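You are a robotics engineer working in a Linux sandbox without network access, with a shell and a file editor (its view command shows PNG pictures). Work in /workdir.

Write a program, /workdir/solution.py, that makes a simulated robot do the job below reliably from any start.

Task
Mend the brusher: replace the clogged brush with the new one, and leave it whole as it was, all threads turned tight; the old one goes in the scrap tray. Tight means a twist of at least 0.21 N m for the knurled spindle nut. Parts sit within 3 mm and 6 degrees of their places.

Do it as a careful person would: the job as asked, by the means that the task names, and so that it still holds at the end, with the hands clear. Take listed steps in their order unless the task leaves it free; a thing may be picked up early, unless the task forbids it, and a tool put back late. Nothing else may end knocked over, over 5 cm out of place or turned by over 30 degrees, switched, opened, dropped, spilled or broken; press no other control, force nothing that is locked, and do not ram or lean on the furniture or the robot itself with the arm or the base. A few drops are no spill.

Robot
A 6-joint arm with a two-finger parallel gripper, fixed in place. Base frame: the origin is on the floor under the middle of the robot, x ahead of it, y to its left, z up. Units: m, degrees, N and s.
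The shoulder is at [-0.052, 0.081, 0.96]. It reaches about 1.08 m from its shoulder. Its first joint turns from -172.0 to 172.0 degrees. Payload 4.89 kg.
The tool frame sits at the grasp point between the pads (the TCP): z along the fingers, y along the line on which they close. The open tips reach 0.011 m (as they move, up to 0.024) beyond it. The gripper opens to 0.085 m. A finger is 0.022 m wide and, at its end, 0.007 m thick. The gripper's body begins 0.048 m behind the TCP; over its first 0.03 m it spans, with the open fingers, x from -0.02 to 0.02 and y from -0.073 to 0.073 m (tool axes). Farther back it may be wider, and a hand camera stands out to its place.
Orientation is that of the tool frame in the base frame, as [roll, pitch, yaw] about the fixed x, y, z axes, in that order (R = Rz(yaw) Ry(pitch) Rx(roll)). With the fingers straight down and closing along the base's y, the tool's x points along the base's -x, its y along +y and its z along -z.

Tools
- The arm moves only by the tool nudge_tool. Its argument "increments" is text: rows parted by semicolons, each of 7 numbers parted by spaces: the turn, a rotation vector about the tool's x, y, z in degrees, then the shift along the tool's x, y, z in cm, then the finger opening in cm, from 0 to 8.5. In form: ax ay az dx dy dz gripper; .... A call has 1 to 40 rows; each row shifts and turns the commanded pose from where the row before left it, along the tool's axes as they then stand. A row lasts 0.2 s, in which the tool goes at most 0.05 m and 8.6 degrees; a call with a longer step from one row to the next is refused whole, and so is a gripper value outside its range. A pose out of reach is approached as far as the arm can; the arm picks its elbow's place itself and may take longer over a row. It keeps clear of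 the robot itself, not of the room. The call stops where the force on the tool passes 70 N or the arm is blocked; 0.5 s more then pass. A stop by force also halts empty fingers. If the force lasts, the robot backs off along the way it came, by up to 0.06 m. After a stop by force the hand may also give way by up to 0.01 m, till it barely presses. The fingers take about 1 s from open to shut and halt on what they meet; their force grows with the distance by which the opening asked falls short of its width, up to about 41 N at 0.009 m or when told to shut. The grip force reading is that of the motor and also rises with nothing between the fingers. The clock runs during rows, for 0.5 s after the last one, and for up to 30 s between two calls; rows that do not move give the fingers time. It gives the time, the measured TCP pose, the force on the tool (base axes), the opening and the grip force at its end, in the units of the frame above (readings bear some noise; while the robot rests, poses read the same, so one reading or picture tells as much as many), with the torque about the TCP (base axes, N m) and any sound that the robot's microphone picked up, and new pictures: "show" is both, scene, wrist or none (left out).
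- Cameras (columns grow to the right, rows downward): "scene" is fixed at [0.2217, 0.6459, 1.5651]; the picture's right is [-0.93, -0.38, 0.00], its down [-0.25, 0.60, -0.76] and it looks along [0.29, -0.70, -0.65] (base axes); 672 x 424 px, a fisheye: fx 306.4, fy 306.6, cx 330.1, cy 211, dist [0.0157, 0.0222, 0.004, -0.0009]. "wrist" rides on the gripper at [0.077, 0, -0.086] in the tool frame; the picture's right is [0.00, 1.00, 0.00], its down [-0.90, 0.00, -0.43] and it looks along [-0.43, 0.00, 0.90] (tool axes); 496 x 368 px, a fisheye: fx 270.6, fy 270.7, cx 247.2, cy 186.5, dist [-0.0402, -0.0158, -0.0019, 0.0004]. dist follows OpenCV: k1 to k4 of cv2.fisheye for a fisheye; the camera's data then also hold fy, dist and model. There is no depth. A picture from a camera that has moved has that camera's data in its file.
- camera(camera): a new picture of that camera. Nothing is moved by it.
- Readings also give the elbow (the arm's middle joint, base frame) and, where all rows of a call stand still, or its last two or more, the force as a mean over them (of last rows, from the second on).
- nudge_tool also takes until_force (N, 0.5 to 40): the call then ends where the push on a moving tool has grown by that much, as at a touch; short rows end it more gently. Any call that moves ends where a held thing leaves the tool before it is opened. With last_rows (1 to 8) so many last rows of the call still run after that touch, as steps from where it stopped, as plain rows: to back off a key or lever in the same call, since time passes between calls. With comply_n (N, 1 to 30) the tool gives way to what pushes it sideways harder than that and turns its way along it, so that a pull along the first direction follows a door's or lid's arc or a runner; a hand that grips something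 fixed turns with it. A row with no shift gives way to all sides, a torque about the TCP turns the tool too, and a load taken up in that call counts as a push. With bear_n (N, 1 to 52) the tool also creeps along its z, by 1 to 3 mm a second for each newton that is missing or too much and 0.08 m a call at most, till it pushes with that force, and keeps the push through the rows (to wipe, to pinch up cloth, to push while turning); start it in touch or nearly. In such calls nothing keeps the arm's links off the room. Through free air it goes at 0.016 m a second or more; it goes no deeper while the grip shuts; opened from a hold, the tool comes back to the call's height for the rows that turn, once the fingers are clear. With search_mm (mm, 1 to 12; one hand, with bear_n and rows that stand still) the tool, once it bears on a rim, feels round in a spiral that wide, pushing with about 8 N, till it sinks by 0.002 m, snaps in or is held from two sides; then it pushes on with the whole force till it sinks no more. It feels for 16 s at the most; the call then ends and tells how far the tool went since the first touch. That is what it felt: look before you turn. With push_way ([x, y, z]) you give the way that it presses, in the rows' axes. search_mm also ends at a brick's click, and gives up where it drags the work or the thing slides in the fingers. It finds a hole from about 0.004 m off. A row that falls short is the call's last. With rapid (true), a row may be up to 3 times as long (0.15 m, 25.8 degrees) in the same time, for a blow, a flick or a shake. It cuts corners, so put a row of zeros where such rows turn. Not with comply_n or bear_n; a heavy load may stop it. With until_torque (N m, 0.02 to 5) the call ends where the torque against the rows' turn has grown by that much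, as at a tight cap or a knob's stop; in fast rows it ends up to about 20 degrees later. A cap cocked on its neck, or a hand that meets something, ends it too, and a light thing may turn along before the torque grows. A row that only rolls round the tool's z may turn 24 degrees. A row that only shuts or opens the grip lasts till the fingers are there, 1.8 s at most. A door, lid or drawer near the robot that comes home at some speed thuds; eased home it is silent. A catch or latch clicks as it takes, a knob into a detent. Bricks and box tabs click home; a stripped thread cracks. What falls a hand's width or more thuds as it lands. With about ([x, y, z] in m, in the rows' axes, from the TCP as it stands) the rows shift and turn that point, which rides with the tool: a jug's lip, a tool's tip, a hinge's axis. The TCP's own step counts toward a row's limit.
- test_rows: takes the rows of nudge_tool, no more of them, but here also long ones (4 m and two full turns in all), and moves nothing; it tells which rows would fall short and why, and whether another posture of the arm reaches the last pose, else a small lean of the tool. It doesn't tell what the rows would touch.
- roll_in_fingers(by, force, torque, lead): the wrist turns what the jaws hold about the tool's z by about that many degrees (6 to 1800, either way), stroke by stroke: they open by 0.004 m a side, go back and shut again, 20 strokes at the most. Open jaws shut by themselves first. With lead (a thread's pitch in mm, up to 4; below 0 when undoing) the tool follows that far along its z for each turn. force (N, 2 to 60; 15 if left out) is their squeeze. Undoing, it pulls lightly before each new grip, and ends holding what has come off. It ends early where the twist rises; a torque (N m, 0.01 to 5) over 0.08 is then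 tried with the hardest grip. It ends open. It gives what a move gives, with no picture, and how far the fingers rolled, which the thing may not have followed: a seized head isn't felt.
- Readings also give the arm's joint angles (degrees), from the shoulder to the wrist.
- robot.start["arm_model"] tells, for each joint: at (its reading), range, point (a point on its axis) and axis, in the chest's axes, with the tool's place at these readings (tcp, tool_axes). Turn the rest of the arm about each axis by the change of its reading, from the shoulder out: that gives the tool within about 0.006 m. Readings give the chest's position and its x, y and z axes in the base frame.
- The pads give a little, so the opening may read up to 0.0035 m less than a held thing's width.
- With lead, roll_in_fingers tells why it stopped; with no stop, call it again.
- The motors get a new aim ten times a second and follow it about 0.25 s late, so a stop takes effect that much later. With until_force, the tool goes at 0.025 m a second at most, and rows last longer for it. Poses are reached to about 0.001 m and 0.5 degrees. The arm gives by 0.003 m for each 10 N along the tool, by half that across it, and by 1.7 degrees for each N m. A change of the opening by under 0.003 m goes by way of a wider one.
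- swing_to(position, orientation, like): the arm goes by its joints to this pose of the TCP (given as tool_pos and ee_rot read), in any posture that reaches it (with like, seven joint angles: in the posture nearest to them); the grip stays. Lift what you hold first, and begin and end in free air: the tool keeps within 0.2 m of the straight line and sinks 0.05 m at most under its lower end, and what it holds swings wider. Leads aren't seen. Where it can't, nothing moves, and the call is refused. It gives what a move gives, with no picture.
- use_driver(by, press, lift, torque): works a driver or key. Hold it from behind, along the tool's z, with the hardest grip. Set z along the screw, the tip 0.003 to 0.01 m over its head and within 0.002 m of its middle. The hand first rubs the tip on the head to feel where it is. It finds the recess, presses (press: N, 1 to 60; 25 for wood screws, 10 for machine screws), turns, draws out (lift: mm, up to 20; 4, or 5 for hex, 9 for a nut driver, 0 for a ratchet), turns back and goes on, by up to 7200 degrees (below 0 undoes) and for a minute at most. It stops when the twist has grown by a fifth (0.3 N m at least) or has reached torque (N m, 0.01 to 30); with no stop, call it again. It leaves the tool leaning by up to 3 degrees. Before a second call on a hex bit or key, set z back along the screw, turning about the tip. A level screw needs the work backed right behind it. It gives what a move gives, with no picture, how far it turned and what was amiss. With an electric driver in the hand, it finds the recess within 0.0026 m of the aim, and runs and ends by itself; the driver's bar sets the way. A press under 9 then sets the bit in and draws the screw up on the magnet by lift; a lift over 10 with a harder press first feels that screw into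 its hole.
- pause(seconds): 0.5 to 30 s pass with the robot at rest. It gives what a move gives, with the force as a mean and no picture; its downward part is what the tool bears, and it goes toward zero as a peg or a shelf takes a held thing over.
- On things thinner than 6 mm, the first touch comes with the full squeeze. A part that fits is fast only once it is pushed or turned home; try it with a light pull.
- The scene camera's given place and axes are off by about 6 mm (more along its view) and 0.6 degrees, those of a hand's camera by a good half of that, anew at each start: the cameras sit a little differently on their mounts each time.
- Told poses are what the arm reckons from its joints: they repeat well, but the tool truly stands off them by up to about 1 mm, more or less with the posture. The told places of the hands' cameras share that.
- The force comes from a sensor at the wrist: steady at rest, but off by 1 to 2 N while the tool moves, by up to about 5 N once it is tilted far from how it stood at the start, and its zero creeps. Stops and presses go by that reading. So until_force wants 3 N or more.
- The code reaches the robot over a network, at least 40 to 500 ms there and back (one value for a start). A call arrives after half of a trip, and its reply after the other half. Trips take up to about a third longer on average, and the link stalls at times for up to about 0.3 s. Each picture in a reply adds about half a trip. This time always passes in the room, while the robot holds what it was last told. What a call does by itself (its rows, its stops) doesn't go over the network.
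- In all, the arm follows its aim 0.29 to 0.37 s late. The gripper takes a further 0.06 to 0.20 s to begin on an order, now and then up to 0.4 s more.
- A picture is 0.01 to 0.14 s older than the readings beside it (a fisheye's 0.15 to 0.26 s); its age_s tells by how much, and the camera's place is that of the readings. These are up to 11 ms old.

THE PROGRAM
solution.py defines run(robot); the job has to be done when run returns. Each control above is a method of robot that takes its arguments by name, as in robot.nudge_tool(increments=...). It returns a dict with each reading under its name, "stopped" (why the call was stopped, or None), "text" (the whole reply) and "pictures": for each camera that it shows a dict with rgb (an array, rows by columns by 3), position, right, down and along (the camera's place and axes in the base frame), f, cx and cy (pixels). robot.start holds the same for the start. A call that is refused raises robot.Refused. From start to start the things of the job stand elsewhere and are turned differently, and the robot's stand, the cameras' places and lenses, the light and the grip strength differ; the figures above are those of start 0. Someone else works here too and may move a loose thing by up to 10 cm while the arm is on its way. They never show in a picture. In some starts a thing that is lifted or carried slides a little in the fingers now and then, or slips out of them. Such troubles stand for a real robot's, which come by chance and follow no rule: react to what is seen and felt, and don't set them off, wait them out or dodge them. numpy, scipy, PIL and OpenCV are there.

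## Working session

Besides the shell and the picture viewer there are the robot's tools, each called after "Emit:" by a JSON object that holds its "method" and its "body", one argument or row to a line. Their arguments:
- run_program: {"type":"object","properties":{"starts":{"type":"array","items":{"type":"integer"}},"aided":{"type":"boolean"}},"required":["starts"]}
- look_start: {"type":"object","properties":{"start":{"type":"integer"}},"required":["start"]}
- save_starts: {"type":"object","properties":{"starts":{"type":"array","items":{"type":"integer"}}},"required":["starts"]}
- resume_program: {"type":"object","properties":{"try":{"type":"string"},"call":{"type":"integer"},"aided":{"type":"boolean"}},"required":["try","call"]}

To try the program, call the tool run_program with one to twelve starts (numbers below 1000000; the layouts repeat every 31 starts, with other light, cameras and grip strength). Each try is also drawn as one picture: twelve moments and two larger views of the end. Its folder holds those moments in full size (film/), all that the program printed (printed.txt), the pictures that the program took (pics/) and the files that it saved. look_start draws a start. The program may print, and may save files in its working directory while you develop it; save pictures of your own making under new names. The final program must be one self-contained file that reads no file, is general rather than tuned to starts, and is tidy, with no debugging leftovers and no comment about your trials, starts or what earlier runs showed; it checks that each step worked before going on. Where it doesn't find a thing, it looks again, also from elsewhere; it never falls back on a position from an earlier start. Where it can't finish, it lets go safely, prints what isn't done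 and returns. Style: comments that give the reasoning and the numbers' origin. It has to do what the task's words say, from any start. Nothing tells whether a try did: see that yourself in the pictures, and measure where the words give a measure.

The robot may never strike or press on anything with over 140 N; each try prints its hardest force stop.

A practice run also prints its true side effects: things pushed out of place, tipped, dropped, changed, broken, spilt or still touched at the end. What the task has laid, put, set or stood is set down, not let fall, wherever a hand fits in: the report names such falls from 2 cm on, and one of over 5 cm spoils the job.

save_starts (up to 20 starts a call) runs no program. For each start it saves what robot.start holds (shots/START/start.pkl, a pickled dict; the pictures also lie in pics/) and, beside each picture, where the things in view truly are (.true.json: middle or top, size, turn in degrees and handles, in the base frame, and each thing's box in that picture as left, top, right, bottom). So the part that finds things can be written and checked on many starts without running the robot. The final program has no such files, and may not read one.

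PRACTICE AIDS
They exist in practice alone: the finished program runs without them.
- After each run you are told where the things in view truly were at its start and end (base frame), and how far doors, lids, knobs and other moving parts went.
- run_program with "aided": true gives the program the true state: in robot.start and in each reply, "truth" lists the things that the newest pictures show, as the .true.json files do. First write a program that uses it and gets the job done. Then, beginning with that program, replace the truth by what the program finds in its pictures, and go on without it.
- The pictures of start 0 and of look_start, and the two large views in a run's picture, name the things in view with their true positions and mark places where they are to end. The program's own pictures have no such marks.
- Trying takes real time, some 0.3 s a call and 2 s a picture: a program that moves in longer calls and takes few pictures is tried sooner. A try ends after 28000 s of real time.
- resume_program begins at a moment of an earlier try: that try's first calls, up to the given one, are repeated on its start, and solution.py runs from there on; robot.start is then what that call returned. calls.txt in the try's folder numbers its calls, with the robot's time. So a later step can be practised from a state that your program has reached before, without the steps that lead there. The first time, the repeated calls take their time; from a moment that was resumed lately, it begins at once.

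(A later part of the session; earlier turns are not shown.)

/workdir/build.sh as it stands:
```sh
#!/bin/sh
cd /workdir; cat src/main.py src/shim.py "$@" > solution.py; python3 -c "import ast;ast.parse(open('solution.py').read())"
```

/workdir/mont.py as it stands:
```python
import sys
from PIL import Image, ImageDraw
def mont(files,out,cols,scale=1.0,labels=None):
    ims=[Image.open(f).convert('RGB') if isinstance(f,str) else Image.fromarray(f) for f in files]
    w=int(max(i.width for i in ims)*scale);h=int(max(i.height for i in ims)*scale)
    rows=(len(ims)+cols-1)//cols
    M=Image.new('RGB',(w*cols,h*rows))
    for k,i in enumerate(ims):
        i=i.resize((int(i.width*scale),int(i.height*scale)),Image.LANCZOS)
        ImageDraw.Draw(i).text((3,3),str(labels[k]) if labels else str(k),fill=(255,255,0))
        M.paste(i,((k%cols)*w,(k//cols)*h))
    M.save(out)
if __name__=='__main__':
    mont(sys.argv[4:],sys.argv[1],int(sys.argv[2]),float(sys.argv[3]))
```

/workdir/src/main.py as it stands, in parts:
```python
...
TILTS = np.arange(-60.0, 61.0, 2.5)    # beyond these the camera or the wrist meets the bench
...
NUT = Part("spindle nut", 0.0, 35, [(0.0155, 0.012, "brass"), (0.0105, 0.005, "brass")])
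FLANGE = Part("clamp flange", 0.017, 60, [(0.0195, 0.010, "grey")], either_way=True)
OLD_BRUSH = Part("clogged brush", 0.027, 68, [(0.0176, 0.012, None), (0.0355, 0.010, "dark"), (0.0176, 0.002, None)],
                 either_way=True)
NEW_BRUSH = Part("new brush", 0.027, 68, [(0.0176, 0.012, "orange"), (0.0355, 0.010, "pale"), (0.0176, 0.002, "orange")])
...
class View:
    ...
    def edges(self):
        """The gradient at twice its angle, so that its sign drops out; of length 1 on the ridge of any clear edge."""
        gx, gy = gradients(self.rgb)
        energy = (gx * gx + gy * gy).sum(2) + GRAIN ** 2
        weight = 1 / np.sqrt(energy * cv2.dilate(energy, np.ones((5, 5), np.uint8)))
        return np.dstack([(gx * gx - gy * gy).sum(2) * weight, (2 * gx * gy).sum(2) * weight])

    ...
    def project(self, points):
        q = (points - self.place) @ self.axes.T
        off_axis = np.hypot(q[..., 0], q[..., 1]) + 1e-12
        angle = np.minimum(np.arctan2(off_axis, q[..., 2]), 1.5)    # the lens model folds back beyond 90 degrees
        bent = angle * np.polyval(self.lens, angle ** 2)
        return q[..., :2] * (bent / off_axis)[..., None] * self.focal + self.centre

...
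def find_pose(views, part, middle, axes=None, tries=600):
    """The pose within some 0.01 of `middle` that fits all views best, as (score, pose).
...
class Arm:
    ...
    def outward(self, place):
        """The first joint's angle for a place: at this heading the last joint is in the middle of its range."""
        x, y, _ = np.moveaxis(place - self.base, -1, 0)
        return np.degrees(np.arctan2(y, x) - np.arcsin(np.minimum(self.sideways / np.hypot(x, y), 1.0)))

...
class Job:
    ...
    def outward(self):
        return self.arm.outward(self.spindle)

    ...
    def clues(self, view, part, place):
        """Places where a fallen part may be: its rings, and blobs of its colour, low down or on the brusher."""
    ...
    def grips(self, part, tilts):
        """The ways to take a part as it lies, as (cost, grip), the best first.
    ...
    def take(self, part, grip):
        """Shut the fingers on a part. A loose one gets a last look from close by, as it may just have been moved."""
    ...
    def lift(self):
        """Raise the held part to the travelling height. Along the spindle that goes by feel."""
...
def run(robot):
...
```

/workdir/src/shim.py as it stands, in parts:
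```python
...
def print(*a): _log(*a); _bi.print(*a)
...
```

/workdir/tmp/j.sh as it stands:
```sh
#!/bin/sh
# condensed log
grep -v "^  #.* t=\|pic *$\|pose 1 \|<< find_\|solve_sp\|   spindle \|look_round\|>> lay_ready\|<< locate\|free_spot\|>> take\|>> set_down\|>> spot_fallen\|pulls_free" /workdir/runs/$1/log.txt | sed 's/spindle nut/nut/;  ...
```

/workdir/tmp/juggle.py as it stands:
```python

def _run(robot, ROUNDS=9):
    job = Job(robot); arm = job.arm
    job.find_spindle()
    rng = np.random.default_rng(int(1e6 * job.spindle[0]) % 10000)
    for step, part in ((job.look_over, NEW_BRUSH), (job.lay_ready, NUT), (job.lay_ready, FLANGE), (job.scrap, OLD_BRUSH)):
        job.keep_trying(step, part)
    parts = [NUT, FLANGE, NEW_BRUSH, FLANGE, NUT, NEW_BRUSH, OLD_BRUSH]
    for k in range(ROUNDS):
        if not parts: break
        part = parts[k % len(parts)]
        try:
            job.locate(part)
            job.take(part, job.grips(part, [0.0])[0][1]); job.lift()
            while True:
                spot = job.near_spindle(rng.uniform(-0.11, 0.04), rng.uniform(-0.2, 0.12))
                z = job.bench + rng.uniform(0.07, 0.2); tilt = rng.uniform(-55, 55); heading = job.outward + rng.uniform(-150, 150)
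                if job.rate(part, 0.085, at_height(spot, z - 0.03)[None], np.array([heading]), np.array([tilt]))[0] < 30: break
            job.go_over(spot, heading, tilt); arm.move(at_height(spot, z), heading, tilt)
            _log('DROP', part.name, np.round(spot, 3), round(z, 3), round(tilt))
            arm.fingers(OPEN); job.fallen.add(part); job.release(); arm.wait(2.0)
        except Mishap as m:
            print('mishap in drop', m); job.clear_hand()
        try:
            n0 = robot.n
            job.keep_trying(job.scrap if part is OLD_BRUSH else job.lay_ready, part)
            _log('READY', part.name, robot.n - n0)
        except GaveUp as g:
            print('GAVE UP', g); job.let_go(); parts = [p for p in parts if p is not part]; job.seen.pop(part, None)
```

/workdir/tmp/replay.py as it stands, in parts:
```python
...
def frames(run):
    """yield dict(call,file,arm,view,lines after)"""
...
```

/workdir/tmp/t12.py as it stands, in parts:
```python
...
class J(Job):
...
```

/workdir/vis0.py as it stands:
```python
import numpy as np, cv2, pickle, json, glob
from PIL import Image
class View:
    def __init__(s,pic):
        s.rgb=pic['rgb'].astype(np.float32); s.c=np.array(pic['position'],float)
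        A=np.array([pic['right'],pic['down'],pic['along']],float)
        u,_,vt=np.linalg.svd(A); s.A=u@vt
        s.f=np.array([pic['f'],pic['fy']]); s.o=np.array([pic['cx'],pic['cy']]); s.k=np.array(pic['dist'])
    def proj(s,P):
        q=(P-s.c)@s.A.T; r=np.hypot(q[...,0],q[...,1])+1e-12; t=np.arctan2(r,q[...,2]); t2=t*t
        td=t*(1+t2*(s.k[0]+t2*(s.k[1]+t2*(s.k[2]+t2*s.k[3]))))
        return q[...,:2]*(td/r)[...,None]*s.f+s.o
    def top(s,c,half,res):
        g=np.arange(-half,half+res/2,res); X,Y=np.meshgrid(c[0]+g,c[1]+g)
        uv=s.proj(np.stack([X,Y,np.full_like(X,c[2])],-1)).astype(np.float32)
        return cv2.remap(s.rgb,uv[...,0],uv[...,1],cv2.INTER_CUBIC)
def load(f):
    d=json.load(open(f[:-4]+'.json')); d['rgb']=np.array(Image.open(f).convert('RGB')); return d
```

Emit:
{"method": "run_program", "body": {
  "starts": [7,6,10],
  "aided": true
}}

```text
start 7: the program ran to its end; ended at 234 s after 129 calls; force stops 0; side effects: bm worn was dropped, not set down; picture: runs/027_start7/film.png
truly, at the start (base frame, m): new brush middle [0.81, 0.183, 0.752], turned -127.0 degrees; clamp flange middle [0.67, 0.458, 0.861], turned -45.0 degrees; knurled spindle nut middle [0.67, 0.458, 0.874], turned -45.0 degrees; clogged brush middle [0.67, 0.458, 0.844], turned -45.0 degrees; scrap tray top [0.523, 0.567, 0.744], turned -66.0 degrees
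truly, at the end (base frame, m): new brush middle [0.81, 0.183, 0.752], turned -127.0 degrees; clamp flange middle [0.667, 0.295, 0.745], turned -57.0 degrees; knurled spindle nut middle [0.579, 0.365, 0.748], turned 95.0 degrees; clogged brush middle [0.522, 0.575, 0.756], turned -31.0 degrees; scrap tray top [0.523, 0.567, 0.744], turned -66.0 degrees; scrap tray middle [0.523, 0.567, 0.755], turned -66.0 degrees; leaflet middle [0.776, 0.691, 0.873], turned -38.0 degrees; yellow plug middle [0.302, 0.727, 0.747], turned -45.0 degrees; blue plug middle [0.246, 0.671, 0.747], turned -45.0 degrees; red plug middle [0.302, 0.784, 0.747], turned -45.0 degrees; green plug middle [0.246, 0.727, 0.747], turned -45.0 degrees
END clock 234.0 calls 129

start 6: the program ran to its end; ended at 340 s after 177 calls; force stops 0; side effects: bm worn was dropped, not set down; picture: runs/027_start6/film.png
truly, at the start (base frame, m): new brush middle [0.883, 0.308, 0.752], turned -70.0 degrees; clamp flange middle [0.776, 0.423, 0.861], turned -45.0 degrees; knurled spindle nut middle [0.776, 0.423, 0.874], turned -45.0 degrees; clogged brush middle [0.776, 0.423, 0.844], turned -45.0 degrees; scrap tray top [0.579, 0.522, 0.744], turned -62.0 degrees
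truly, at the end (base frame, m): new brush middle [0.883, 0.308, 0.752], turned -70.0 degrees; clamp flange middle [0.762, 0.266, 0.745], turned -57.0 degrees; knurled spindle nut middle [0.686, 0.33, 0.748], turned 115.0 degrees; clogged brush middle [0.576, 0.52, 0.756], turned -40.0 degrees; scrap tray top [0.579, 0.522, 0.744], turned -62.0 degrees; scrap tray middle [0.579, 0.522, 0.755], turned -62.0 degrees; yellow plug middle [0.408, 0.692, 0.747], turned -45.0 degrees; blue plug middle [0.352, 0.635, 0.747], turned -45.0 degrees; green plug middle [0.352, 0.692, 0.747], turned -45.0 degrees; red plug middle [0.408, 0.748, 0.747], turned -45.0 degrees; leaflet middle [0.979, 0.583, 0.873], turned -56.0 degrees
END clock 339.7 calls 177

start 10: the program ran to its end; ended at 335 s after 175 calls; force stops 0; side effects: bm worn was dropped, not set down; picture: runs/027_start10/film.png
truly, at the start (base frame, m): new brush middle [0.75, 0.301, 0.752], turned 112.0 degrees; clamp flange middle [0.776, 0.423, 0.861], turned -45.0 degrees; knurled spindle nut middle [0.776, 0.423, 0.874], turned -45.0 degrees; clogged brush middle [0.776, 0.423, 0.844], turned -45.0 degrees; scrap tray top [0.636, 0.513, 0.744], turned -25.0 degrees
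truly, at the end (base frame, m): new brush middle [0.75, 0.301, 0.752], turned 112.0 degrees; clamp flange middle [0.863, 0.33, 0.745], turned -67.0 degrees; knurled spindle nut middle [0.659, 0.359, 0.748], turned -167.0 degrees; clogged brush middle [0.637, 0.512, 0.756], turned -41.0 degrees; scrap tray top [0.636, 0.513, 0.744], turned -25.0 degrees; scrap tray middle [0.636, 0.513, 0.755], turned -25.0 degrees; yellow plug middle [0.409, 0.692, 0.747], turned -45.0 degrees; leaflet middle [0.965, 0.621, 0.873], turned -62.0 degrees; blue plug middle [0.352, 0.635, 0.747], turned -45.0 degrees; red plug middle [0.409, 0.748, 0.747], turned -45.0 degrees; green plug middle [0.352, 0.692, 0.747], turned -45.0 degrees
END clock 334.5 calls 175
```

```bash
cd /workdir && for f in runs/02[456]_start*/log.txt; do awk -v f=$f '/^>> take/{t=$3" "$4} /^Trying again: (stopped|.*slipped)/{p=1; printf "%s %s ", f, t} /^<< spot_fallen/{if(p){sub(/.*-> /,""); print; p=0}}' $f; done | sed 's/runs.//; s/.log.txt//'; sed -n '/>> scrap/,$p' runs/027_start6/log.txt | grep -v "pose" | cut -c1-170 | tail -32
```

```text
024_start2 new brush ([0.7662 0.3227 0.7513],[0. 0. 1.])
025_start13 clamp flange ([0.5197 0.467  0.7445],[0. 0. 1.])
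025_start3 spindle nut ([0.6636 0.3528 0.7485],[0. 0. 1.])
025_start3 clogged brush ([0.741  0.3875 0.8437],[0. 0. 1.])
025_start4 new brush ([0.9137 0.2921 0.7507],[0. 0. 1.])
025_start4 new brush ([0.9133 0.2927 0.7507],[0. 0. 1.])
025_start9 new brush ([ 0.7518 -0.3602  0.751 ],[0. 0. 1.])
025_start9 new brush ([ 0.7578 -0.3558  0.751 ],[0. 0. 1.])
026_start19 spindle nut ([0.6346 0.4936 0.8855],[0. 0. 1.])
026_start19 clamp flange ([0.6346 0.4936 0.8606],[0. 0. 1.])
026_start20 new brush ([0.7413 0.3658 0.7518],[0. 0. 1.])
026_start24 spindle nut ([0.6757 0.3508 0.7514],[-0.33   -0.4133  0.8487])
026_start25 new brush ([0.7906 0.2483 0.7516],[0. 0. 1.])
026_start25 new brush ([0.7886 0.2489 0.7516],[0. 0. 1.])
026_start3 new brush ([0.8815 0.3316 0.752 ],[0. 0. 1.])
  #157 pic 
<< spot_fallen  clogged brush [0.5727 0.5308 0.9166] -> ([0.5719 0.537  0.7547],[0. 0. 1.])
<< locate  clogged brush -> ([0.5719 0.537  0.7547],[0. 0. 1.])
<< choose_grip  clogged brush [0.5845 0.5199 0.7427] -> ([0.5719 0.537  0.7794],35.9538,0.0000,0.0352)
>> take  clogged brush ([0.5719 0.537  0.7794],35.9538,0.0000,0.0352)
  #158 t=307.0 n=25  p=[0.5721, 0.5371, 0.9417] e=[-179.8, 0.2, -144.1] F=[-0.7, 0.1, -0.3] T=[-0.02, -0.08, -0.01] g=0.0852/0.2 j6=0.2  
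  #159 t=308.5 n=1  p=[0.5721, 0.5371, 0.9417] e=[-179.8, 0.2, -144.1] F=[-0.9, -0.4, -0.4] T=[0.05, -0.11, -0.02] g=0.0512/0.0 j6=0.2  
  #160 t=311.1 n=9  p=[0.5717, 0.5369, 0.8144] e=[-179.8, 0.2, -144.1] F=[-0.4, 0.2, -0.2] T=[-0.03, -0.04, 0.0] g=0.0512/0.0 j6=0.2  
  #161 pic 
<< find_part  clogged brush [0.5719 0.537  0.7667] 0.0120 -> [0.5718 0.5371 0.7667]
  #162 t=312.6 n=3  p=[0.5719, 0.537, 0.8022] e=[-180.0, -0.2, -144.1] F=[-0.8, -0.2, -0.3] T=[0.0, -0.09, 0.01] g=0.0512/0.2 j6=0.1  
  #163 t=315.0 n=8 {'until_force': 5.0} p=[0.5719, 0.5368, 0.779] e=[-180.0, -0.2, -144.1] F=[-1.0, 0.1, 0.1] T=[-0.02, -0.14, -0.01] g=0.0512/0.0 j6=0.1  
  #164 t=316.6 n=1  p=[0.5717, 0.5369, 0.7792] e=[-180.0, -0.2, -144.1] F=[-1.2, -0.4, 2.2] T=[-0.02, -0.12, -0.02] g=0.0343/32.5 j6=0.1  
  #165 t=319.5 n=11  p=[0.5719, 0.5371, 0.9417] e=[-180.0, -0.2, -144.1] F=[0.0, -0.6, -0.9] T=[0.07, 0.04, -0.02] g=0.0343/32.1 j6=0.1  
  #166 t=320.9 n=3  p=[0.5841, 0.5195, 0.9411] e=[-180.0, 0.1, -145.5] F=[-1.2, 0.1, -0.9] T=[-0.04, -0.16, 0.02] g=0.0343/33.4 j6=-0.2  
  #167 pic old [0.584, 0.52, 0.917] y-40.0 t0
<< find_tray  [0.5845 0.5199 0.7387] 0.3500 -> tray[0.5765 0.5199 0.7387]
>> set_down  [0.5765 0.5199 0.7427]
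  #168 t=322.7 n=3  p=[0.5769, 0.5199, 0.942] e=[-180.0, 0.1, -145.5] F=[-0.4, -0.1, 0.0] T=[0.01, -0.01, -0.01] g=0.0343/33.1 j6=0.2  
  #169 t=325.3 n=9  p=[0.576, 0.5197, 0.8209] e=[-180.0, 0.1, -145.5] F=[-0.3, -0.1, -0.3] T=[0.0, -0.01, -0.01] g=0.0343/32.7 j6=0.2  
  #171 t=332.0 n=1  p=[0.5762, 0.5199, 0.7798] e=[-180.0, 0.1, -145.5] F=[-0.6, 0.3, -0.2] T=[-0.05, -0.07, -0.01] g=0.0517/0.1 j6=0.2  
  #172 t=334.9 n=11  p=[0.5762, 0.5196, 0.9414] e=[-180.0, 0.1, -145.5] F=[-0.5, -0.8, -0.1] T=[0.11, -0.05, -0.02] g=0.0517/0.1 j6=0.2  
  #173 t=336.5 n=1  p=[0.5762, 0.5196, 0.9414] e=[-180.0, 0.1, -145.5] F=[-0.4, -0.9, -0.4] T=[0.12, -0.03, -0.02] g=0.0852/0.1 j6=0.2  
>> scrap  clogged brush
  #174 t=337.8 n=3  p=[0.577, 0.5201, 0.9414] e=[-180.0, 0.1, -145.0] F=[-0.8, 0.2, -0.4] T=[-0.03, -0.1, -0.01] g=0.0852/0.0 j6=-0.3  
  #175 pic old [0.576, 0.52, 0.756] y-40.0 t0
<< find_tray  [0.5765 0.5199 0.7387] 0.3500 -> tray[0.5845 0.5199 0.7387]
  #176 t=339.7 n=3  p=[0.5762, 0.5198, 0.9415] e=[179.9, -0.2, -145.4] F=[-0.7, -0.3, -0.4] T=[0.03, -0.08, 0.0] g=0.0852/0.0 j6=0.0  
  #177 pic 
<< find_part  clogged brush [0.5765 0.5201 0.7667] 0.3000 -> [0.5757 0.5203 0.7667]
<< locate  clogged brush -> ([0.5757 0.5203 0.7547],[0. 0. 1.])
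END clock 339.7 calls 177
```

```bash
cd /workdir && python3 - <<'E'
s=open('tmp/juggle.py').read()
s=s.replace("job.take(part, job.grips(part, [0.0])[0][1]); job.lift()","job.take(part, job.grips(part, TILTS)[0][1]); job.lift()")
s=s.replace("ROUNDS=9","ROUNDS=8")
s=s.replace("parts = [NUT, FLANGE, NEW_BRUSH, FLANGE, NUT, NEW_BRUSH, OLD_BRUSH]","parts = [FLANGE, NEW_BRUSH, NUT, OLD_BRUSH]")
s=s.replace("rng.uniform(-0.11, 0.04), rng.uniform(-0.2, 0.12)","rng.uniform(-0.11, 0.02), rng.uniform(-0.16, 0.14)")
s=s.replace("tilt = rng.uniform(-55, 55)","tilt = rng.uniform(-40, 40) * (rng.random() < 0.6)")
open('tmp/juggle.py','w').write(s)
E
./build.sh tmp/juggle.py
```

```text
(no output)
```

Emit:
{"method": "run_program", "body": {
  "starts": [1,7,8,12,17,22],
  "aided": true
}}

```text
start 1: the program ran to its end; ended at 2296 s after 1135 calls; force stops 0; side effects: none; picture: runs/028_start1/film.png
truly, at the start (base frame, m): new brush middle [0.846, 0.306, 0.752], turned 73.0 degrees; clamp flange middle [0.776, 0.423, 0.861], turned -45.0 degrees; knurled spindle nut middle [0.776, 0.423, 0.874], turned -45.0 degrees; clogged brush middle [0.776, 0.423, 0.844], turned -45.0 degrees; scrap tray top [0.689, 0.578, 0.744], turned -65.0 degrees
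truly, at the end (base frame, m): new brush middle [1.112, 0.025, 0.752], turned 76.0 degrees; clamp flange middle [0.831, 0.261, 0.745], turned -71.0 degrees; knurled spindle nut middle [0.683, 0.333, 0.748], turned 7.0 degrees; clogged brush middle [0.689, 0.58, 0.756], turned 13.0 degrees; scrap tray top [0.688, 0.582, 0.744], turned -67.0 degrees; scrap tray middle [0.688, 0.582, 0.755], turned -67.0 degrees; leaflet middle [0.965, 0.661, 0.873], turned -28.0 degrees
Trying again: the hand can't get at the new brush.
Trying again: the hand can't get at the new brush.
Trying again: the hand can't get at the new brush.
Trying again: the hand can't get at the new brush.
Trying again: the hand can't get at the new brush.
Trying again: the hand can't get at the new brush.
Trying again: the hand can't get at the new brush.
Trying again: the hand can't get at the new brush.
Trying again: the hand can't get at the new brush.
Trying again: the hand can't get at the new brush.
Trying again: the hand can't get at the new brush.
Trying again: the hand can't get at the new brush.
Trying again: the hand can't get at the new brush.
Trying again: the hand can't get at the new brush.
Trying again: the hand can't get at the new brush.
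Trying again: the hand can't get at the new brush.
GAVE UP too many mishaps with the new brush
END clock 2295.7 calls 1135

start 7: the program ran to its end; ended at 1573 s after 809 calls; force stops 0; side effects: bm nut on the floor; picture: runs/028_start7/film.png
truly, at the start (base frame, m): new brush middle [0.81, 0.183, 0.752], turned -127.0 degrees; clamp flange middle [0.67, 0.458, 0.861], turned -45.0 degrees; knurled spindle nut middle [0.67, 0.458, 0.874], turned -45.0 degrees; clogged brush middle [0.67, 0.458, 0.844], turned -45.0 degrees; scrap tray top [0.523, 0.567, 0.744], turned -66.0 degrees
truly, at the end (base frame, m): new brush middle [0.664, 0.297, 0.752], turned 79.0 degrees; clamp flange middle [0.579, 0.365, 0.745], turned -64.0 degrees; knurled spindle nut middle [0.405, -0.6, 0.008], turned -140.0 degrees; clogged brush middle [0.523, 0.569, 0.756], turned 115.0 degrees; scrap tray top [0.521, 0.571, 0.744], turned -64.0 degrees; scrap tray middle [0.521, 0.571, 0.755], turned -64.0 degrees; leaflet middle [0.776, 0.691, 0.873], turned -38.0 degrees
Trying again: the hand can't get at the spindle nut.
GAVE UP the spindle nut was not found
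END clock 1573.1 calls 809

start 8: the program ran to its end; ended at 1540 s after 795 calls; force stops 0; side effects: none; picture: runs/028_start8/film.png
truly, at the start (base frame, m): new brush middle [0.673, 0.312, 0.752], turned -21.0 degrees; clamp flange middle [0.6, 0.458, 0.861], turned -45.0 degrees; knurled spindle nut middle [0.6, 0.458, 0.874], turned -45.0 degrees; clogged brush middle [0.6, 0.458, 0.844], turned -45.0 degrees; scrap tray top [0.409, 0.598, 0.744], turned -76.0 degrees; blue plug middle [0.175, 0.671, 0.747], turned -45.0 degrees; green plug middle [0.175, 0.727, 0.747], turned -45.0 degrees; yellow plug middle [0.232, 0.727, 0.747], turned -45.0 degrees
truly, at the end (base frame, m): new brush middle [0.437, 0.449, 0.752], turned -22.0 degrees; clamp flange middle [0.506, 0.52, 0.759], turned -6.0 degrees; knurled spindle nut middle [0.443, 0.383, 0.748], turned 130.0 degrees; clogged brush middle [0.408, 0.595, 0.756], turned -67.0 degrees; scrap tray top [0.409, 0.598, 0.744], turned -76.0 degrees; scrap tray middle [0.409, 0.598, 0.755], turned -76.0 degrees; blue plug middle [0.175, 0.671, 0.747], turned -45.0 degrees; yellow plug middle [0.232, 0.727, 0.747], turned -45.0 degrees; leaflet middle [0.758, 0.715, 0.873], turned -51.0 degrees
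mishap in drop the clamp flange is no longer where it was
GAVE UP the clamp flange was not found
END clock 1539.4 calls 795

start 12: the program ran to its end; ended at 2048 s after 1000 calls; force stops 0; side effects: bm flange on the floor; picture: runs/028_start12/film.png
truly, at the start (base frame, m): new brush middle [0.757, 0.305, 0.752], turned -101.0 degrees; clamp flange middle [0.706, 0.423, 0.861], turned -45.0 degrees; knurled spindle nut middle [0.706, 0.423, 0.874], turned -45.0 degrees; clogged brush middle [0.706, 0.423, 0.844], turned -45.0 degrees; scrap tray top [0.571, 0.481, 0.744], turned -46.0 degrees; blue plug middle [0.281, 0.635, 0.747], turned -45.0 degrees
truly, at the end (base frame, m): new brush middle [0.698, 0.258, 0.752], turned 43.0 degrees; knurled spindle nut middle [0.595, 0.434, 0.752], turned -150.0 degrees; clogged brush middle [0.57, 0.484, 0.756], turned 18.0 degrees; scrap tray top [0.571, 0.482, 0.744], turned -46.0 degrees; scrap tray middle [0.571, 0.482, 0.755], turned -46.0 degrees; yellow plug middle [0.338, 0.692, 0.747], turned -45.0 degrees; blue plug middle [0.281, 0.635, 0.747], turned -45.0 degrees; red plug middle [0.338, 0.748, 0.747], turned -45.0 degrees; leaflet middle [0.935, 0.467, 0.873], turned -57.0 degrees; green plug middle [0.281, 0.692, 0.747], turned -45.0 degrees
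mishap in drop the clamp flange is no longer where it was
GAVE UP the spindle nut was not found
Trying again: the fingers missed the new brush.
Trying again: stopped in row 9: the held thing left the tool; the commanded pose is now the measured one.
GAVE UP the clamp flange was not found
mishap in drop the fingers missed the clogged brush
END clock 2047.2 calls 1000

start 17: the program ran to its end; ended at 1733 s after 840 calls; force stops 0; side effects: bm worn was dropped, not set down; picture: runs/028_start17/film.png
truly, at the start (base frame, m): new brush middle [0.775, 0.282, 0.752], turned 34.0 degrees; clamp flange middle [0.6, 0.458, 0.861], turned -45.0 degrees; knurled spindle nut middle [0.6, 0.458, 0.874], turned -45.0 degrees; clogged brush middle [0.6, 0.458, 0.844], turned -45.0 degrees; scrap tray top [0.405, 0.554, 0.744], turned -75.0 degrees
truly, at the end (base frame, m): new brush middle [0.118, 0.152, 0.058], turned 6.0 degrees; clamp flange middle [0.563, 0.36, 0.745], turned -33.0 degrees; clogged brush middle [0.607, 0.82, 0.752], turned -172.0 degrees; scrap tray top [0.405, 0.554, 0.744], turned -75.0 degrees; red plug middle [0.232, 0.784, 0.747], turned -45.0 degrees; green plug middle [0.175, 0.727, 0.747], turned -45.0 degrees; yellow plug middle [0.232, 0.727, 0.747], turned -45.0 degrees; blue plug middle [0.175, 0.671, 0.747], turned -45.0 degrees; scrap tray middle [0.405, 0.554, 0.755], turned -75.0 degrees; air line chart middle [0.302, 1.164, 0.873], turned -45.0 degrees
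GAVE UP the new brush was not found
GAVE UP the clogged brush was not found
GAVE UP the spindle nut was not found
END clock 1732.6 calls 840

start 22: the program ran to its end; ended at 1297 s after 666 calls; force stops 0; side effects: bm nut on the floor; picture: runs/028_start22/film.png
truly, at the start (base frame, m): new brush middle [0.84, 0.379, 0.752], turned -95.0 degrees; clamp flange middle [0.741, 0.458, 0.861], turned -45.0 degrees; knurled spindle nut middle [0.741, 0.458, 0.874], turned -45.0 degrees; clogged brush middle [0.741, 0.458, 0.844], turned -45.0 degrees; scrap tray top [0.641, 0.602, 0.744], turned -59.0 degrees; blue plug middle [0.317, 0.671, 0.747], turned -45.0 degrees; green plug middle [0.317, 0.727, 0.747], turned -45.0 degrees
truly, at the end (base frame, m): new brush middle [0.74, 0.293, 0.752], turned -60.0 degrees; clamp flange middle [0.618, 0.427, 0.745], turned 176.0 degrees; knurled spindle nut middle [0.066, 0.425, 0.015], turned -5.0 degrees; clogged brush middle [0.641, 0.599, 0.756], turned 45.0 degrees; scrap tray top [0.641, 0.602, 0.744], turned -59.0 degrees; scrap tray middle [0.641, 0.602, 0.755], turned -59.0 degrees; leaflet middle [0.939, 0.685, 0.873], turned -40.0 degrees
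GAVE UP the spindle nut was not found
END clock 1297.2 calls 666
```

```bash
cd /workdir; for s in 8 12; do echo == $s; sh tmp/j.sh 028_start$s 150 | grep -v "^ pose\|>> scrap\|clear_hand" | cut -c1-150 | head -75; done
```

```text
== 8
 #2 pic new [0.673, 0.312, 0.752] y-21.0 t0; fl [0.6, 0.458, 0.861] y-45.0 t0; nut [0.6, 0.458, 0.874] y-45.0 t0; old [0.6, 0.458, 0.844] y-45.0 t0
 #4 pic tray [0.409, 0.598, 0.755] y-76.0 t0
<< choose_grip nut [0.5088 0.3653 0.7395] -> ([0.5992 0.4585 0.8921],29.4732,0.0000,0.0310)
 #95 pic nut [0.509, 0.366, 0.748] y98.0 t0
<< choose_grip fl [0.4368 0.4533 0.7395] -> ([0.5992 0.4585 0.8797],29.4732,0.0000,0.0390)
 #114 pic fl [0.437, 0.454, 0.745] y-34.0 t0; old [0.599, 0.459, 0.844] y-45.0 t0
<< choose_grip old [0.4116 0.5994 0.7435] -> ([0.5992 0.4585 0.8682],29.4732,0.0000,0.0352)
 #127 pic old [0.412, 0.6, 0.917] y-26.0 t0
 #135 pic old [0.408, 0.595, 0.756] y-25.0 t0
 #143 pic fl [0.374, 0.443, 0.745] y-39.0 t0
mishap in drop the fl is no longer where it was
READY fl 2
DROP new [0.471 0.476 0.74 ] 0.844 0
 #170 pic new [0.471, 0.476, 0.752] y44.0 t0
<< spot_fallen new [0.4705 0.4764 0.8195] -> ([0.4702 0.4765 0.7515],[0. 0. 1.])
READY new 24
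DROP nut [0.436 0.474 0.74 ] 0.862 0
 #211 pic new [0.49, 0.481, 0.755] y42.0 t8; fl [0.361, 0.434, 0.745] y-41.0 t0; nut [0.395, 0.463, 0.748] y-86.0 t180
<< spot_fallen nut [0.4367 0.474 0.8434] -> ([0.3952 0.4633 0.748 ],[-0. -0. -1.])
<< choose_grip nut [0.5088 0.3653 0.7395] -> ([0.3902 0.459 0.7671],40.5759,25.0000,0.0310)
 #254 pic nut [0.51, 0.364, 0.755] y-139.0 t90
<< spot_fallen nut [0.5085 0.3654 0.7562] -> ([0.5096 0.3639 0.7554],[-0.6656 0.7463 -0.0048])
<< choose_grip nut [0.5768 0.3053 0.7395] -> ([0.4992 0.3756 0.7637],131.7318,-57.5000,0.0310)
 #297 pic nut [0.577, 0.305, 0.748] y-111.0 t0
READY nut 90
DROP old [0.667 0.397 0.74 ] 0.838 23
 #320 pic old [0.676, 0.4, 0.755] y64.0 t8
<< spot_fallen old [0.6602 0.4047 0.8146] -> ([0.6758 0.4004 0.7536],[ 0.0787 -0.081 0.9936])
<< choose_grip old [0.4116 0.5994 0.7435] -> ([0.6767 0.3995 0.7794],134.1759,0.0000,0.0352)
 #356 pic old [0.413, 0.6, 0.917] y-22.0 t8
 #364 pic old [0.408, 0.596, 0.756] y-22.0 t0
READY old 50
DROP fl [0.547 0.477 0.74 ] 0.869 0
 #387 pic new [0.476, 0.485, 0.752] y29.0 t0; fl [0.506, 0.52, 0.759] y-5.0 t90
<< spot_fallen fl [0.547 0.4777 0.8499] -> None
<< spot_fallen fl [0.5636 0.4234 0.7395] -> None
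<< spot_fallen fl [0.4589 0.601 0.7395] -> None
<< spot_fallen fl [0.471 0.3322 0.7395] -> None
<< spot_fallen fl [0.352 0.4957 0.7395] -> None
<< spot_fallen fl [0.7396 0.316 0.7395] -> None
<< spot_fallen fl [0.6327 0.2107 0.7395] -> None
<< spot_fallen fl [0.3536 0.7079 0.7395] -> None
<< spot_fallen fl [0.8308 0.2234 0.7395] -> None
GAVE UP the fl was not found
DROP old [0.525 0.472 0.74 ] 0.883 -26
 #621 pic new [0.475, 0.485, 0.752] y29.0 t0; fl [0.506, 0.52, 0.759] y-6.0 t90; old [0.448, 0.407, 0.752] y-68.0 t180
<< spot_fallen old [0.5175 0.4651 0.8609] -> ([0.4488 0.4073 0.7515],[-0. -0. -1.])
<< choose_grip old [0.4116 0.5994 0.7435] -> ([0.4488 0.4073 0.7643],47.5792,0.0000,0.0710)
 #656 pic old [0.411, 0.599, 0.929] y-67.0 t179
 #664 pic old [0.408, 0.595, 0.756] y-67.0 t180
<< spot_fallen old [0.4077 0.596 0.7557] -> ([0.4081 0.5949 0.755 ],[ 0.1235 -0.1101 -0.9862])
READY old 69
DROP new [0.655 0.398 0.74 ] 0.882 19
 #711 pic new [0.661, 0.39, 0.755] y-25.0 t8
<< spot_fallen new [0.6611 0.3932 0.858 ] -> ([0.661 0.3898 0.7551],[ 0.0887 -0.0747 0.9933])
<< choose_grip new [0.4368 0.4493 0.7395] -> ([0.6624 0.3886 0.7805],139.8772,2.5000,0.0352)
 #754 pic new [0.437, 0.449, 0.752] y-22.0 t0
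READY new 47
DROP nut [0.576 0.339 0.74 ] 0.866 0
 #775 pic nut [0.443, 0.383, 0.748] y130.0 t0
<< spot_fallen nut [0.5762 0.339 0.8489] -> ([0.4424 0.3833 0.748 ],[0. 0. 1.])
READY nut 24
END clock 1539.4 calls 795
== 12
 #3 pic new [0.757, 0.305, 0.752] y-101.0 t0; fl [0.706, 0.423, 0.861] y-45.0 t0; nut [0.706, 0.423, 0.874] y-45.0 t0; old [0.706, 0.423, 0.844] y-45.
<< choose_grip nut [0.6147 0.3297 0.7397] -> ([0.7052 0.4227 0.8924],23.2257,0.0000,0.0310)
 #97 pic nut [0.614, 0.33, 0.748] y102.0 t0
<< choose_grip fl [0.6667 0.2657 0.7397] -> ([0.7052 0.4227 0.88 ],23.2257,0.0000,0.0390)
 #116 pic fl [0.669, 0.266, 0.745] y-60.0 t0
<< choose_grip old [0.5775 0.4797 0.7437] -> ([0.7052 0.4227 0.8684],23.2257,0.0000,0.0352)
 #129 pic old [0.577, 0.48, 0.918] y-36.0 t0
 #137 pic old [0.574, 0.476, 0.756] y-37.0 t0
 #145 pic fl [0.739, 0.231, 0.745] y-55.0 t0
mishap in drop the fl is no longer where it was
READY fl 2
DROP new [0.595 0.391 0.74 ] 0.865 -9
 #174 pic new [0.608, 0.326, 0.769] y83.0 t180
<< spot_fallen new [0.5932 0.3878 0.8413] -> ([0.6082 0.3246 0.7707],[ 0.1279 -0.0967 -0.9871])
<< choose_grip new [0.7907 0.1617 0.7397] -> ([0.6117 0.3198 0.7795],-52.0978,-60.0000,0.0710)
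 #217 pic new [0.761, 0.19, 0.756] y3.0 t10; fl [0.739, 0.232, 0.745] y-55.0 t0
<< spot_fallen new [0.7901 0.1617 0.7769] -> ([0.7608 0.1901 0.7555],[ 0.052 -0.161 0.9856])
<< choose_grip new [0.6667 0.2657 0.7397] -> ([0.7621 0.186 0.7798],-72.0814,-10.0000,0.0352)
 #258 pic new [0.667, 0.267, 0.752] y10.0 t0
READY new 88
DROP nut [0.561 0.417 0.74 ] 0.812 4
 #281 pic nut [0.592, 0.439, 0.759] y-148.0 t152; old [0.573, 0.485, 0.756] y-39.0 t0
<< spot_fallen nut [0.5624 0.4161 0.7931] -> None
<< spot_fallen nut [0.6695 0.3877 0.7397] -> None
<< spot_fallen nut [0.4581 0.4604 0.7397] -> None
<< spot_fallen nut [0.5768 0.2966 0.7397] -> None
<< spot_fallen nut [0.5651 0.5655 0.7397] -> None
<< spot_fallen nut [0.46 0.6725 0.7397] -> None
<< spot_fallen nut [0.7383 0.1749 0.7397] -> None
<< spot_fallen nut [0.8453 0.28 0.7397] -> None
<< spot_fallen nut [0.9364 0.1873 0.7397] -> None
GAVE UP the nut was not found
DROP fl [0.641 0.367 0.74 ] 0.898 0
 #493 pic fl [0.642, 0.368, 0.745] y-161.0 t0
<< spot_fallen fl [0.6415 0.3677 0.8797] -> ([0.6412 0.3675 0.7447],[0. 0. 1.])
READY fl 24
DROP new [0.621 0.396 0.74 ] 0.89 -26
 #536 pic new [0.614, 0.377, 0.77] y39.0 t17
<< spot_fallen new [0.6123 0.3884 0.8675] -> ([0.6139 0.3761 0.7701],[ 0.1349 -0.1571 0.9783])
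<< choose_grip new [0.6987 0.2577 0.7397] -> ([0.6171 0.3742 0.7989],10.6425,-5.0000,0.0352)
Trying again: the fingers missed the new.
 #574 pic new [0.61, 0.373, 0.759] y47.0 t16
<< spot_fallen new [0.6139 0.3761 0.7701] -> ([0.6105 0.3721 0.7607],[-0.3862 0.091 0.9179])
<< choose_grip new [0.6987 0.2577 0.7397] -> ([0.6007 0.3759 0.7858],-28.2545,22.5000,0.0352)
Trying again: stopped in row 9: the held thing left the tool; the commanded pose is now the measured one.
 #615 pic new [0.607, 0.37, 0.758] y43.0 t14; old [0.573, 0.486, 0.756] y-39.0 t0
<< spot_fallen new [0.6099 0.3714 0.9012] -> ([0.6061 0.3692 0.7588],[-0.2091 0.0158 0.9778])
<< choose_grip new [0.6987 0.2577 0.7397] -> ([0.6007 0.3705 0.7843],-19.3190,12.5000,0.0352)
 #656 pic new [0.698, 0.258, 0.752] y43.0 t0
READY new 124
DROP old [0.808 0.317 0.74 ] 0.873 -18
 #679 pic nut [0.595, 0.434, 0.752] y-150.0 t180; old [0.805, 0.31, 0.752] y-5.0 t0
<< spot_fallen old [0.8064 0.3103 0.849 ] -> ([0.8052 0.3096 0.7517],[0. 0. 1.])
<< choose_grip old [0.5775 0.4797 0.7437] -> ([0.8052 0.3096 0.7764],12.9982,0.0000,0.0352)
 #713 pic old [0.578, 0.48, 0.917] y14.0 t1
 #721 pic old [0.574, 0.475, 0.76] y14.0 t11
READY old 48
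DROP fl [0.609 0.392 0.74 ] 0.871 -27
 #746 pic fl [-0.537, 0.944, 0.005] y141.0 t180
<< spot_fallen fl [0.6074 0.3829 0.8538] -> None
<< spot_fallen fl [0.6695 0.3877 0.7397] -> None
<< spot_fallen fl [0.5768 0.2966 0.7397] -> None
<< spot_fallen fl [0.4581 0.4604 0.7397] -> None
<< spot_fallen fl [0.5651 0.5655 0.7397] -> None
<< spot_fallen fl [0.7383 0.1749 0.7397] -> None
<< spot_fallen fl [0.8453 0.28 0.7397] -> None
<< spot_fallen fl [0.46 0.6725 0.7397] -> None
<< spot_fallen fl [0.9364 0.1873 0.7397] -> None
GAVE UP the fl was not found
mishap in drop the fingers missed the old
 #976 pic old [0.57, 0.484, 0.756] y18.0 t0; tray [0.571, 0.482, 0.755] y-46.0 t0
<< spot_fallen old [0.5739 0.4768 0.7557] -> ([0.5697 0.4839 0.7557],[0. 0. 1.])
READY old 26
END clock 2047.2 calls 1000
```

```bash
cd /workdir && awk '/#387 pic/,/#420 /' runs/028_start8/log.txt | grep "pose\|look_r\|<< spot" | cut -c1-120; echo; awk '/#281 pic/,/#310 /' runs/028_start12/log.txt | grep "pose\|look_r\|<< spot" | cut -c1-120
cat > tmp/show.py <<'E'
"""show.py RUN x y z call... : crops round a place"""
import sys; sys.path.insert(0,'/workdir/tmp')
from replay import *
def crops(run,p,lo,hi,half=70):
    out=[]
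    for f in frames(run):
        if lo<=f['call']<=hi:
            u=f['get']().project(np.array(p)).astype(int); im=np.pad(np.array(load(f['file'])['rgb']),((300,300),(300,300),(0,0)))
            out.append((im[u[1]+300-half:u[1]+300+half,u[0]+300-half:u[0]+300+half],f"{run[-2:]}#{f['call']}"))
    return out
if __name__=='__main__':
    al=crops('028_start8',[0.506,0.52,0.759],387,407)+crops('028_start12',[0.592,0.439,0.759],281,301)
    mont([a for a,b in al],'tmp/m.png',6,1.7,[b for a,b in al])
E
python3 tmp/show.py
```

```text
   pose 3 clamp flange 0.43 [0.5996 0.4589 0.8286] [-0.02 -0.08  1.  ] 5
   pose 3 clamp flange 0.37 [0.5993 0.4586 0.8299] [-0.15 -0.15 -0.98] 168
   pose 3 clamp flange 0.31 [0.4656 0.3225 0.7448] [-0.57 -0.56  0.6 ] 53
   pose 3 clamp flange 0.32 [0.5533 0.2431 0.7543] [ 0.59  0.57 -0.57] 125
>> look_round  [0.5533 0.2431 0.7543]
   pose 3 clamp flange 0.21 [0.5413 0.2373 0.7509] [-0.69 -0.67 -0.25] 104
<< spot_fallen  clamp flange [0.547  0.4777 0.8499] -> None
>> look_round  [0.5636 0.4234 0.7395]
   pose 3 clamp flange 0.32 [0.323  0.4595 0.7396] [ 0.59  0.56 -0.58] 126
   pose 3 clamp flange 0.32 [0.592  0.1938 0.7442] [-0.61 -0.61  0.51] 59
   pose 3 clamp flange 0.36 [0.5993 0.4589 0.8305] [-0.21 -0.15  0.97] 15
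   pose 3 clamp flange 0.38 [0.5993 0.459  0.8295] [ 0.08 -0.14  0.99] 9
>> look_round  [0.7624 0.5354 0.7589]

>> look_round  [0.6806 0.3931 0.7544]
   pose 3 spindle nut 0.04 [0.6861 0.384  0.7531] [0.57 0.75 0.34] 70
<< spot_fallen  spindle nut [0.5624 0.4161 0.7931] -> None
>> look_round  [0.6695 0.3877 0.7397]
```

View /workdir/tmp/m.png

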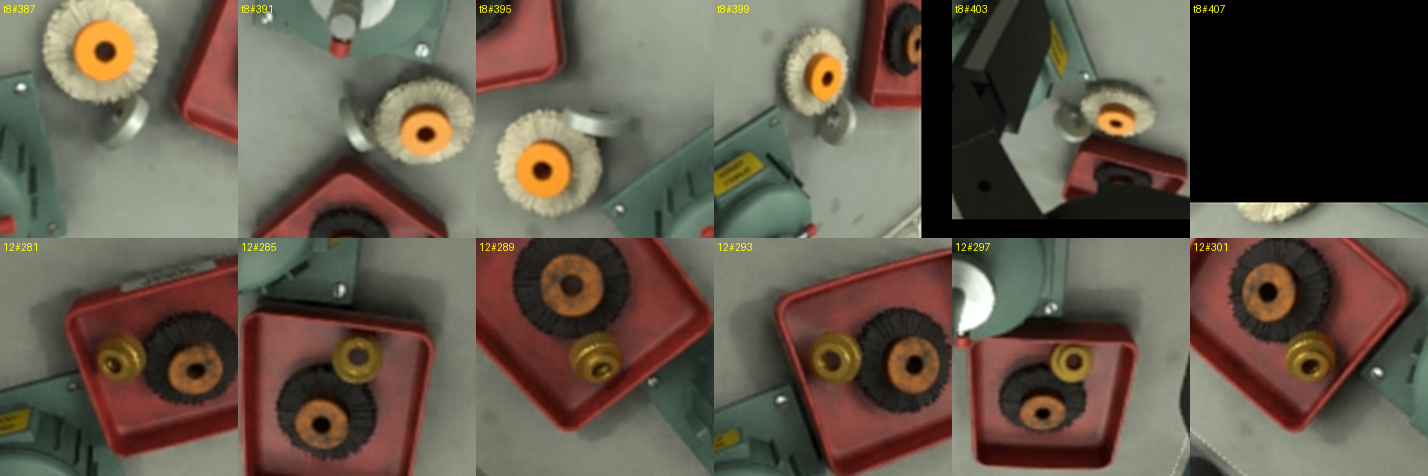

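```bash
cd /workdir && cat > tmp/t15.py <<'E'
import sys; sys.path.insert(0,'/workdir/tmp')
from replay import *
from t12 import J
def views(run,calls):
    V=[]
    for f in frames(run):
        if f['call'] in calls: V.append(f['get']()); sp=f['spindle']; o=f['arm'].outward(sp)
    job=J(sp,o); job.facing=45.; return V,job
if __name__=='__main__':
  ims=[]
  for run,calls,part,p,place in (('028_start8',(387,391,395),FLANGE,[0.506,0.52,0.759],[0.547,0.4777,0.85]),('028_start12',(281,285,289),NUT,[0.592,0.439,0.759],[0.5624,0.4161,0.79])):
    V,job=views(run,calls); p=np.array(p)
    print(part.name,find_pose(V,part,p),find_pose(V,part,p,tries=260)[0])
    for v in V:
        cl=job.clues(v,part,np.array(place)); d=[round(1000*np.linalg.norm(c-p)) for c in cl]
        u=v.project(p).astype(int); sl=np.s_[u[1]-40:u[1]+40,u[0]-40:u[0]+40]
        px=v.rgb[u[1]-8:u[1]+8,u[0]-8:u[0]+8].reshape(-1,3); m=np.median(px,0)
        print(' clue dist',d,'light',m.mean().round(2),'shares',(m/m.sum()).round(2))
        ims+=[(v.rgb[sl]*150).clip(0,255).astype(np.uint8),np.dstack([v.colours[part.colours[0]][sl],np.linalg.norm(v.edges[sl],axis=2),v.colours['orange'][sl]]).__mul__(255).astype(np.uint8)]
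  mont(ims,'tmp/m.png',6,2.8)
E
python3 tmp/t15.py
```

```text
clamp flange (np.float64(0.26529264348328324), Pose(middle=array([0.50573614, 0.52109702, 0.75909691]), axis=array([-0.0859693 , -0.9962801 , -0.00593696]))) 0.26547294024131846
 clue dist [46, 137, 229, 70, 162, 137, 144, 157, 197, 154, 155, 163, 17, 190, 18, 79] light 0.54 shares [0.35 0.34 0.31]
 clue dist [52, 146, 228, 93, 139, 159, 181, 75, 165, 168, 196, 24, 102, 129, 157, 39] light 0.6 shares [0.34 0.34 0.32]
 clue dist [132, 55, 232, 102, 130, 205, 157, 155, 161, 6, 170, 138, 142, 153, 282, 170] light 0.84 shares [0.33 0.34 0.33]
spindle nut (np.float64(0.0844419672701928), Pose(middle=array([0.59084911, 0.43948726, 0.7605078 ]), axis=array([-0.42501745,  0.44806221, -0.78651155]))) 0.08491705182613492
 clue dist [194, 53, 14, 105, 12, 180, 168, 193, 208] light 0.48 shares [0.51 0.37 0.12]
 clue dist [11, 56, 189, 12, 106, 211, 189, 69, 189] light 0.52 shares [0.47 0.35 0.18]
 clue dist [198, 48, 15, 9, 203, 56] light 0.54 shares [0.5  0.37 0.14]
```

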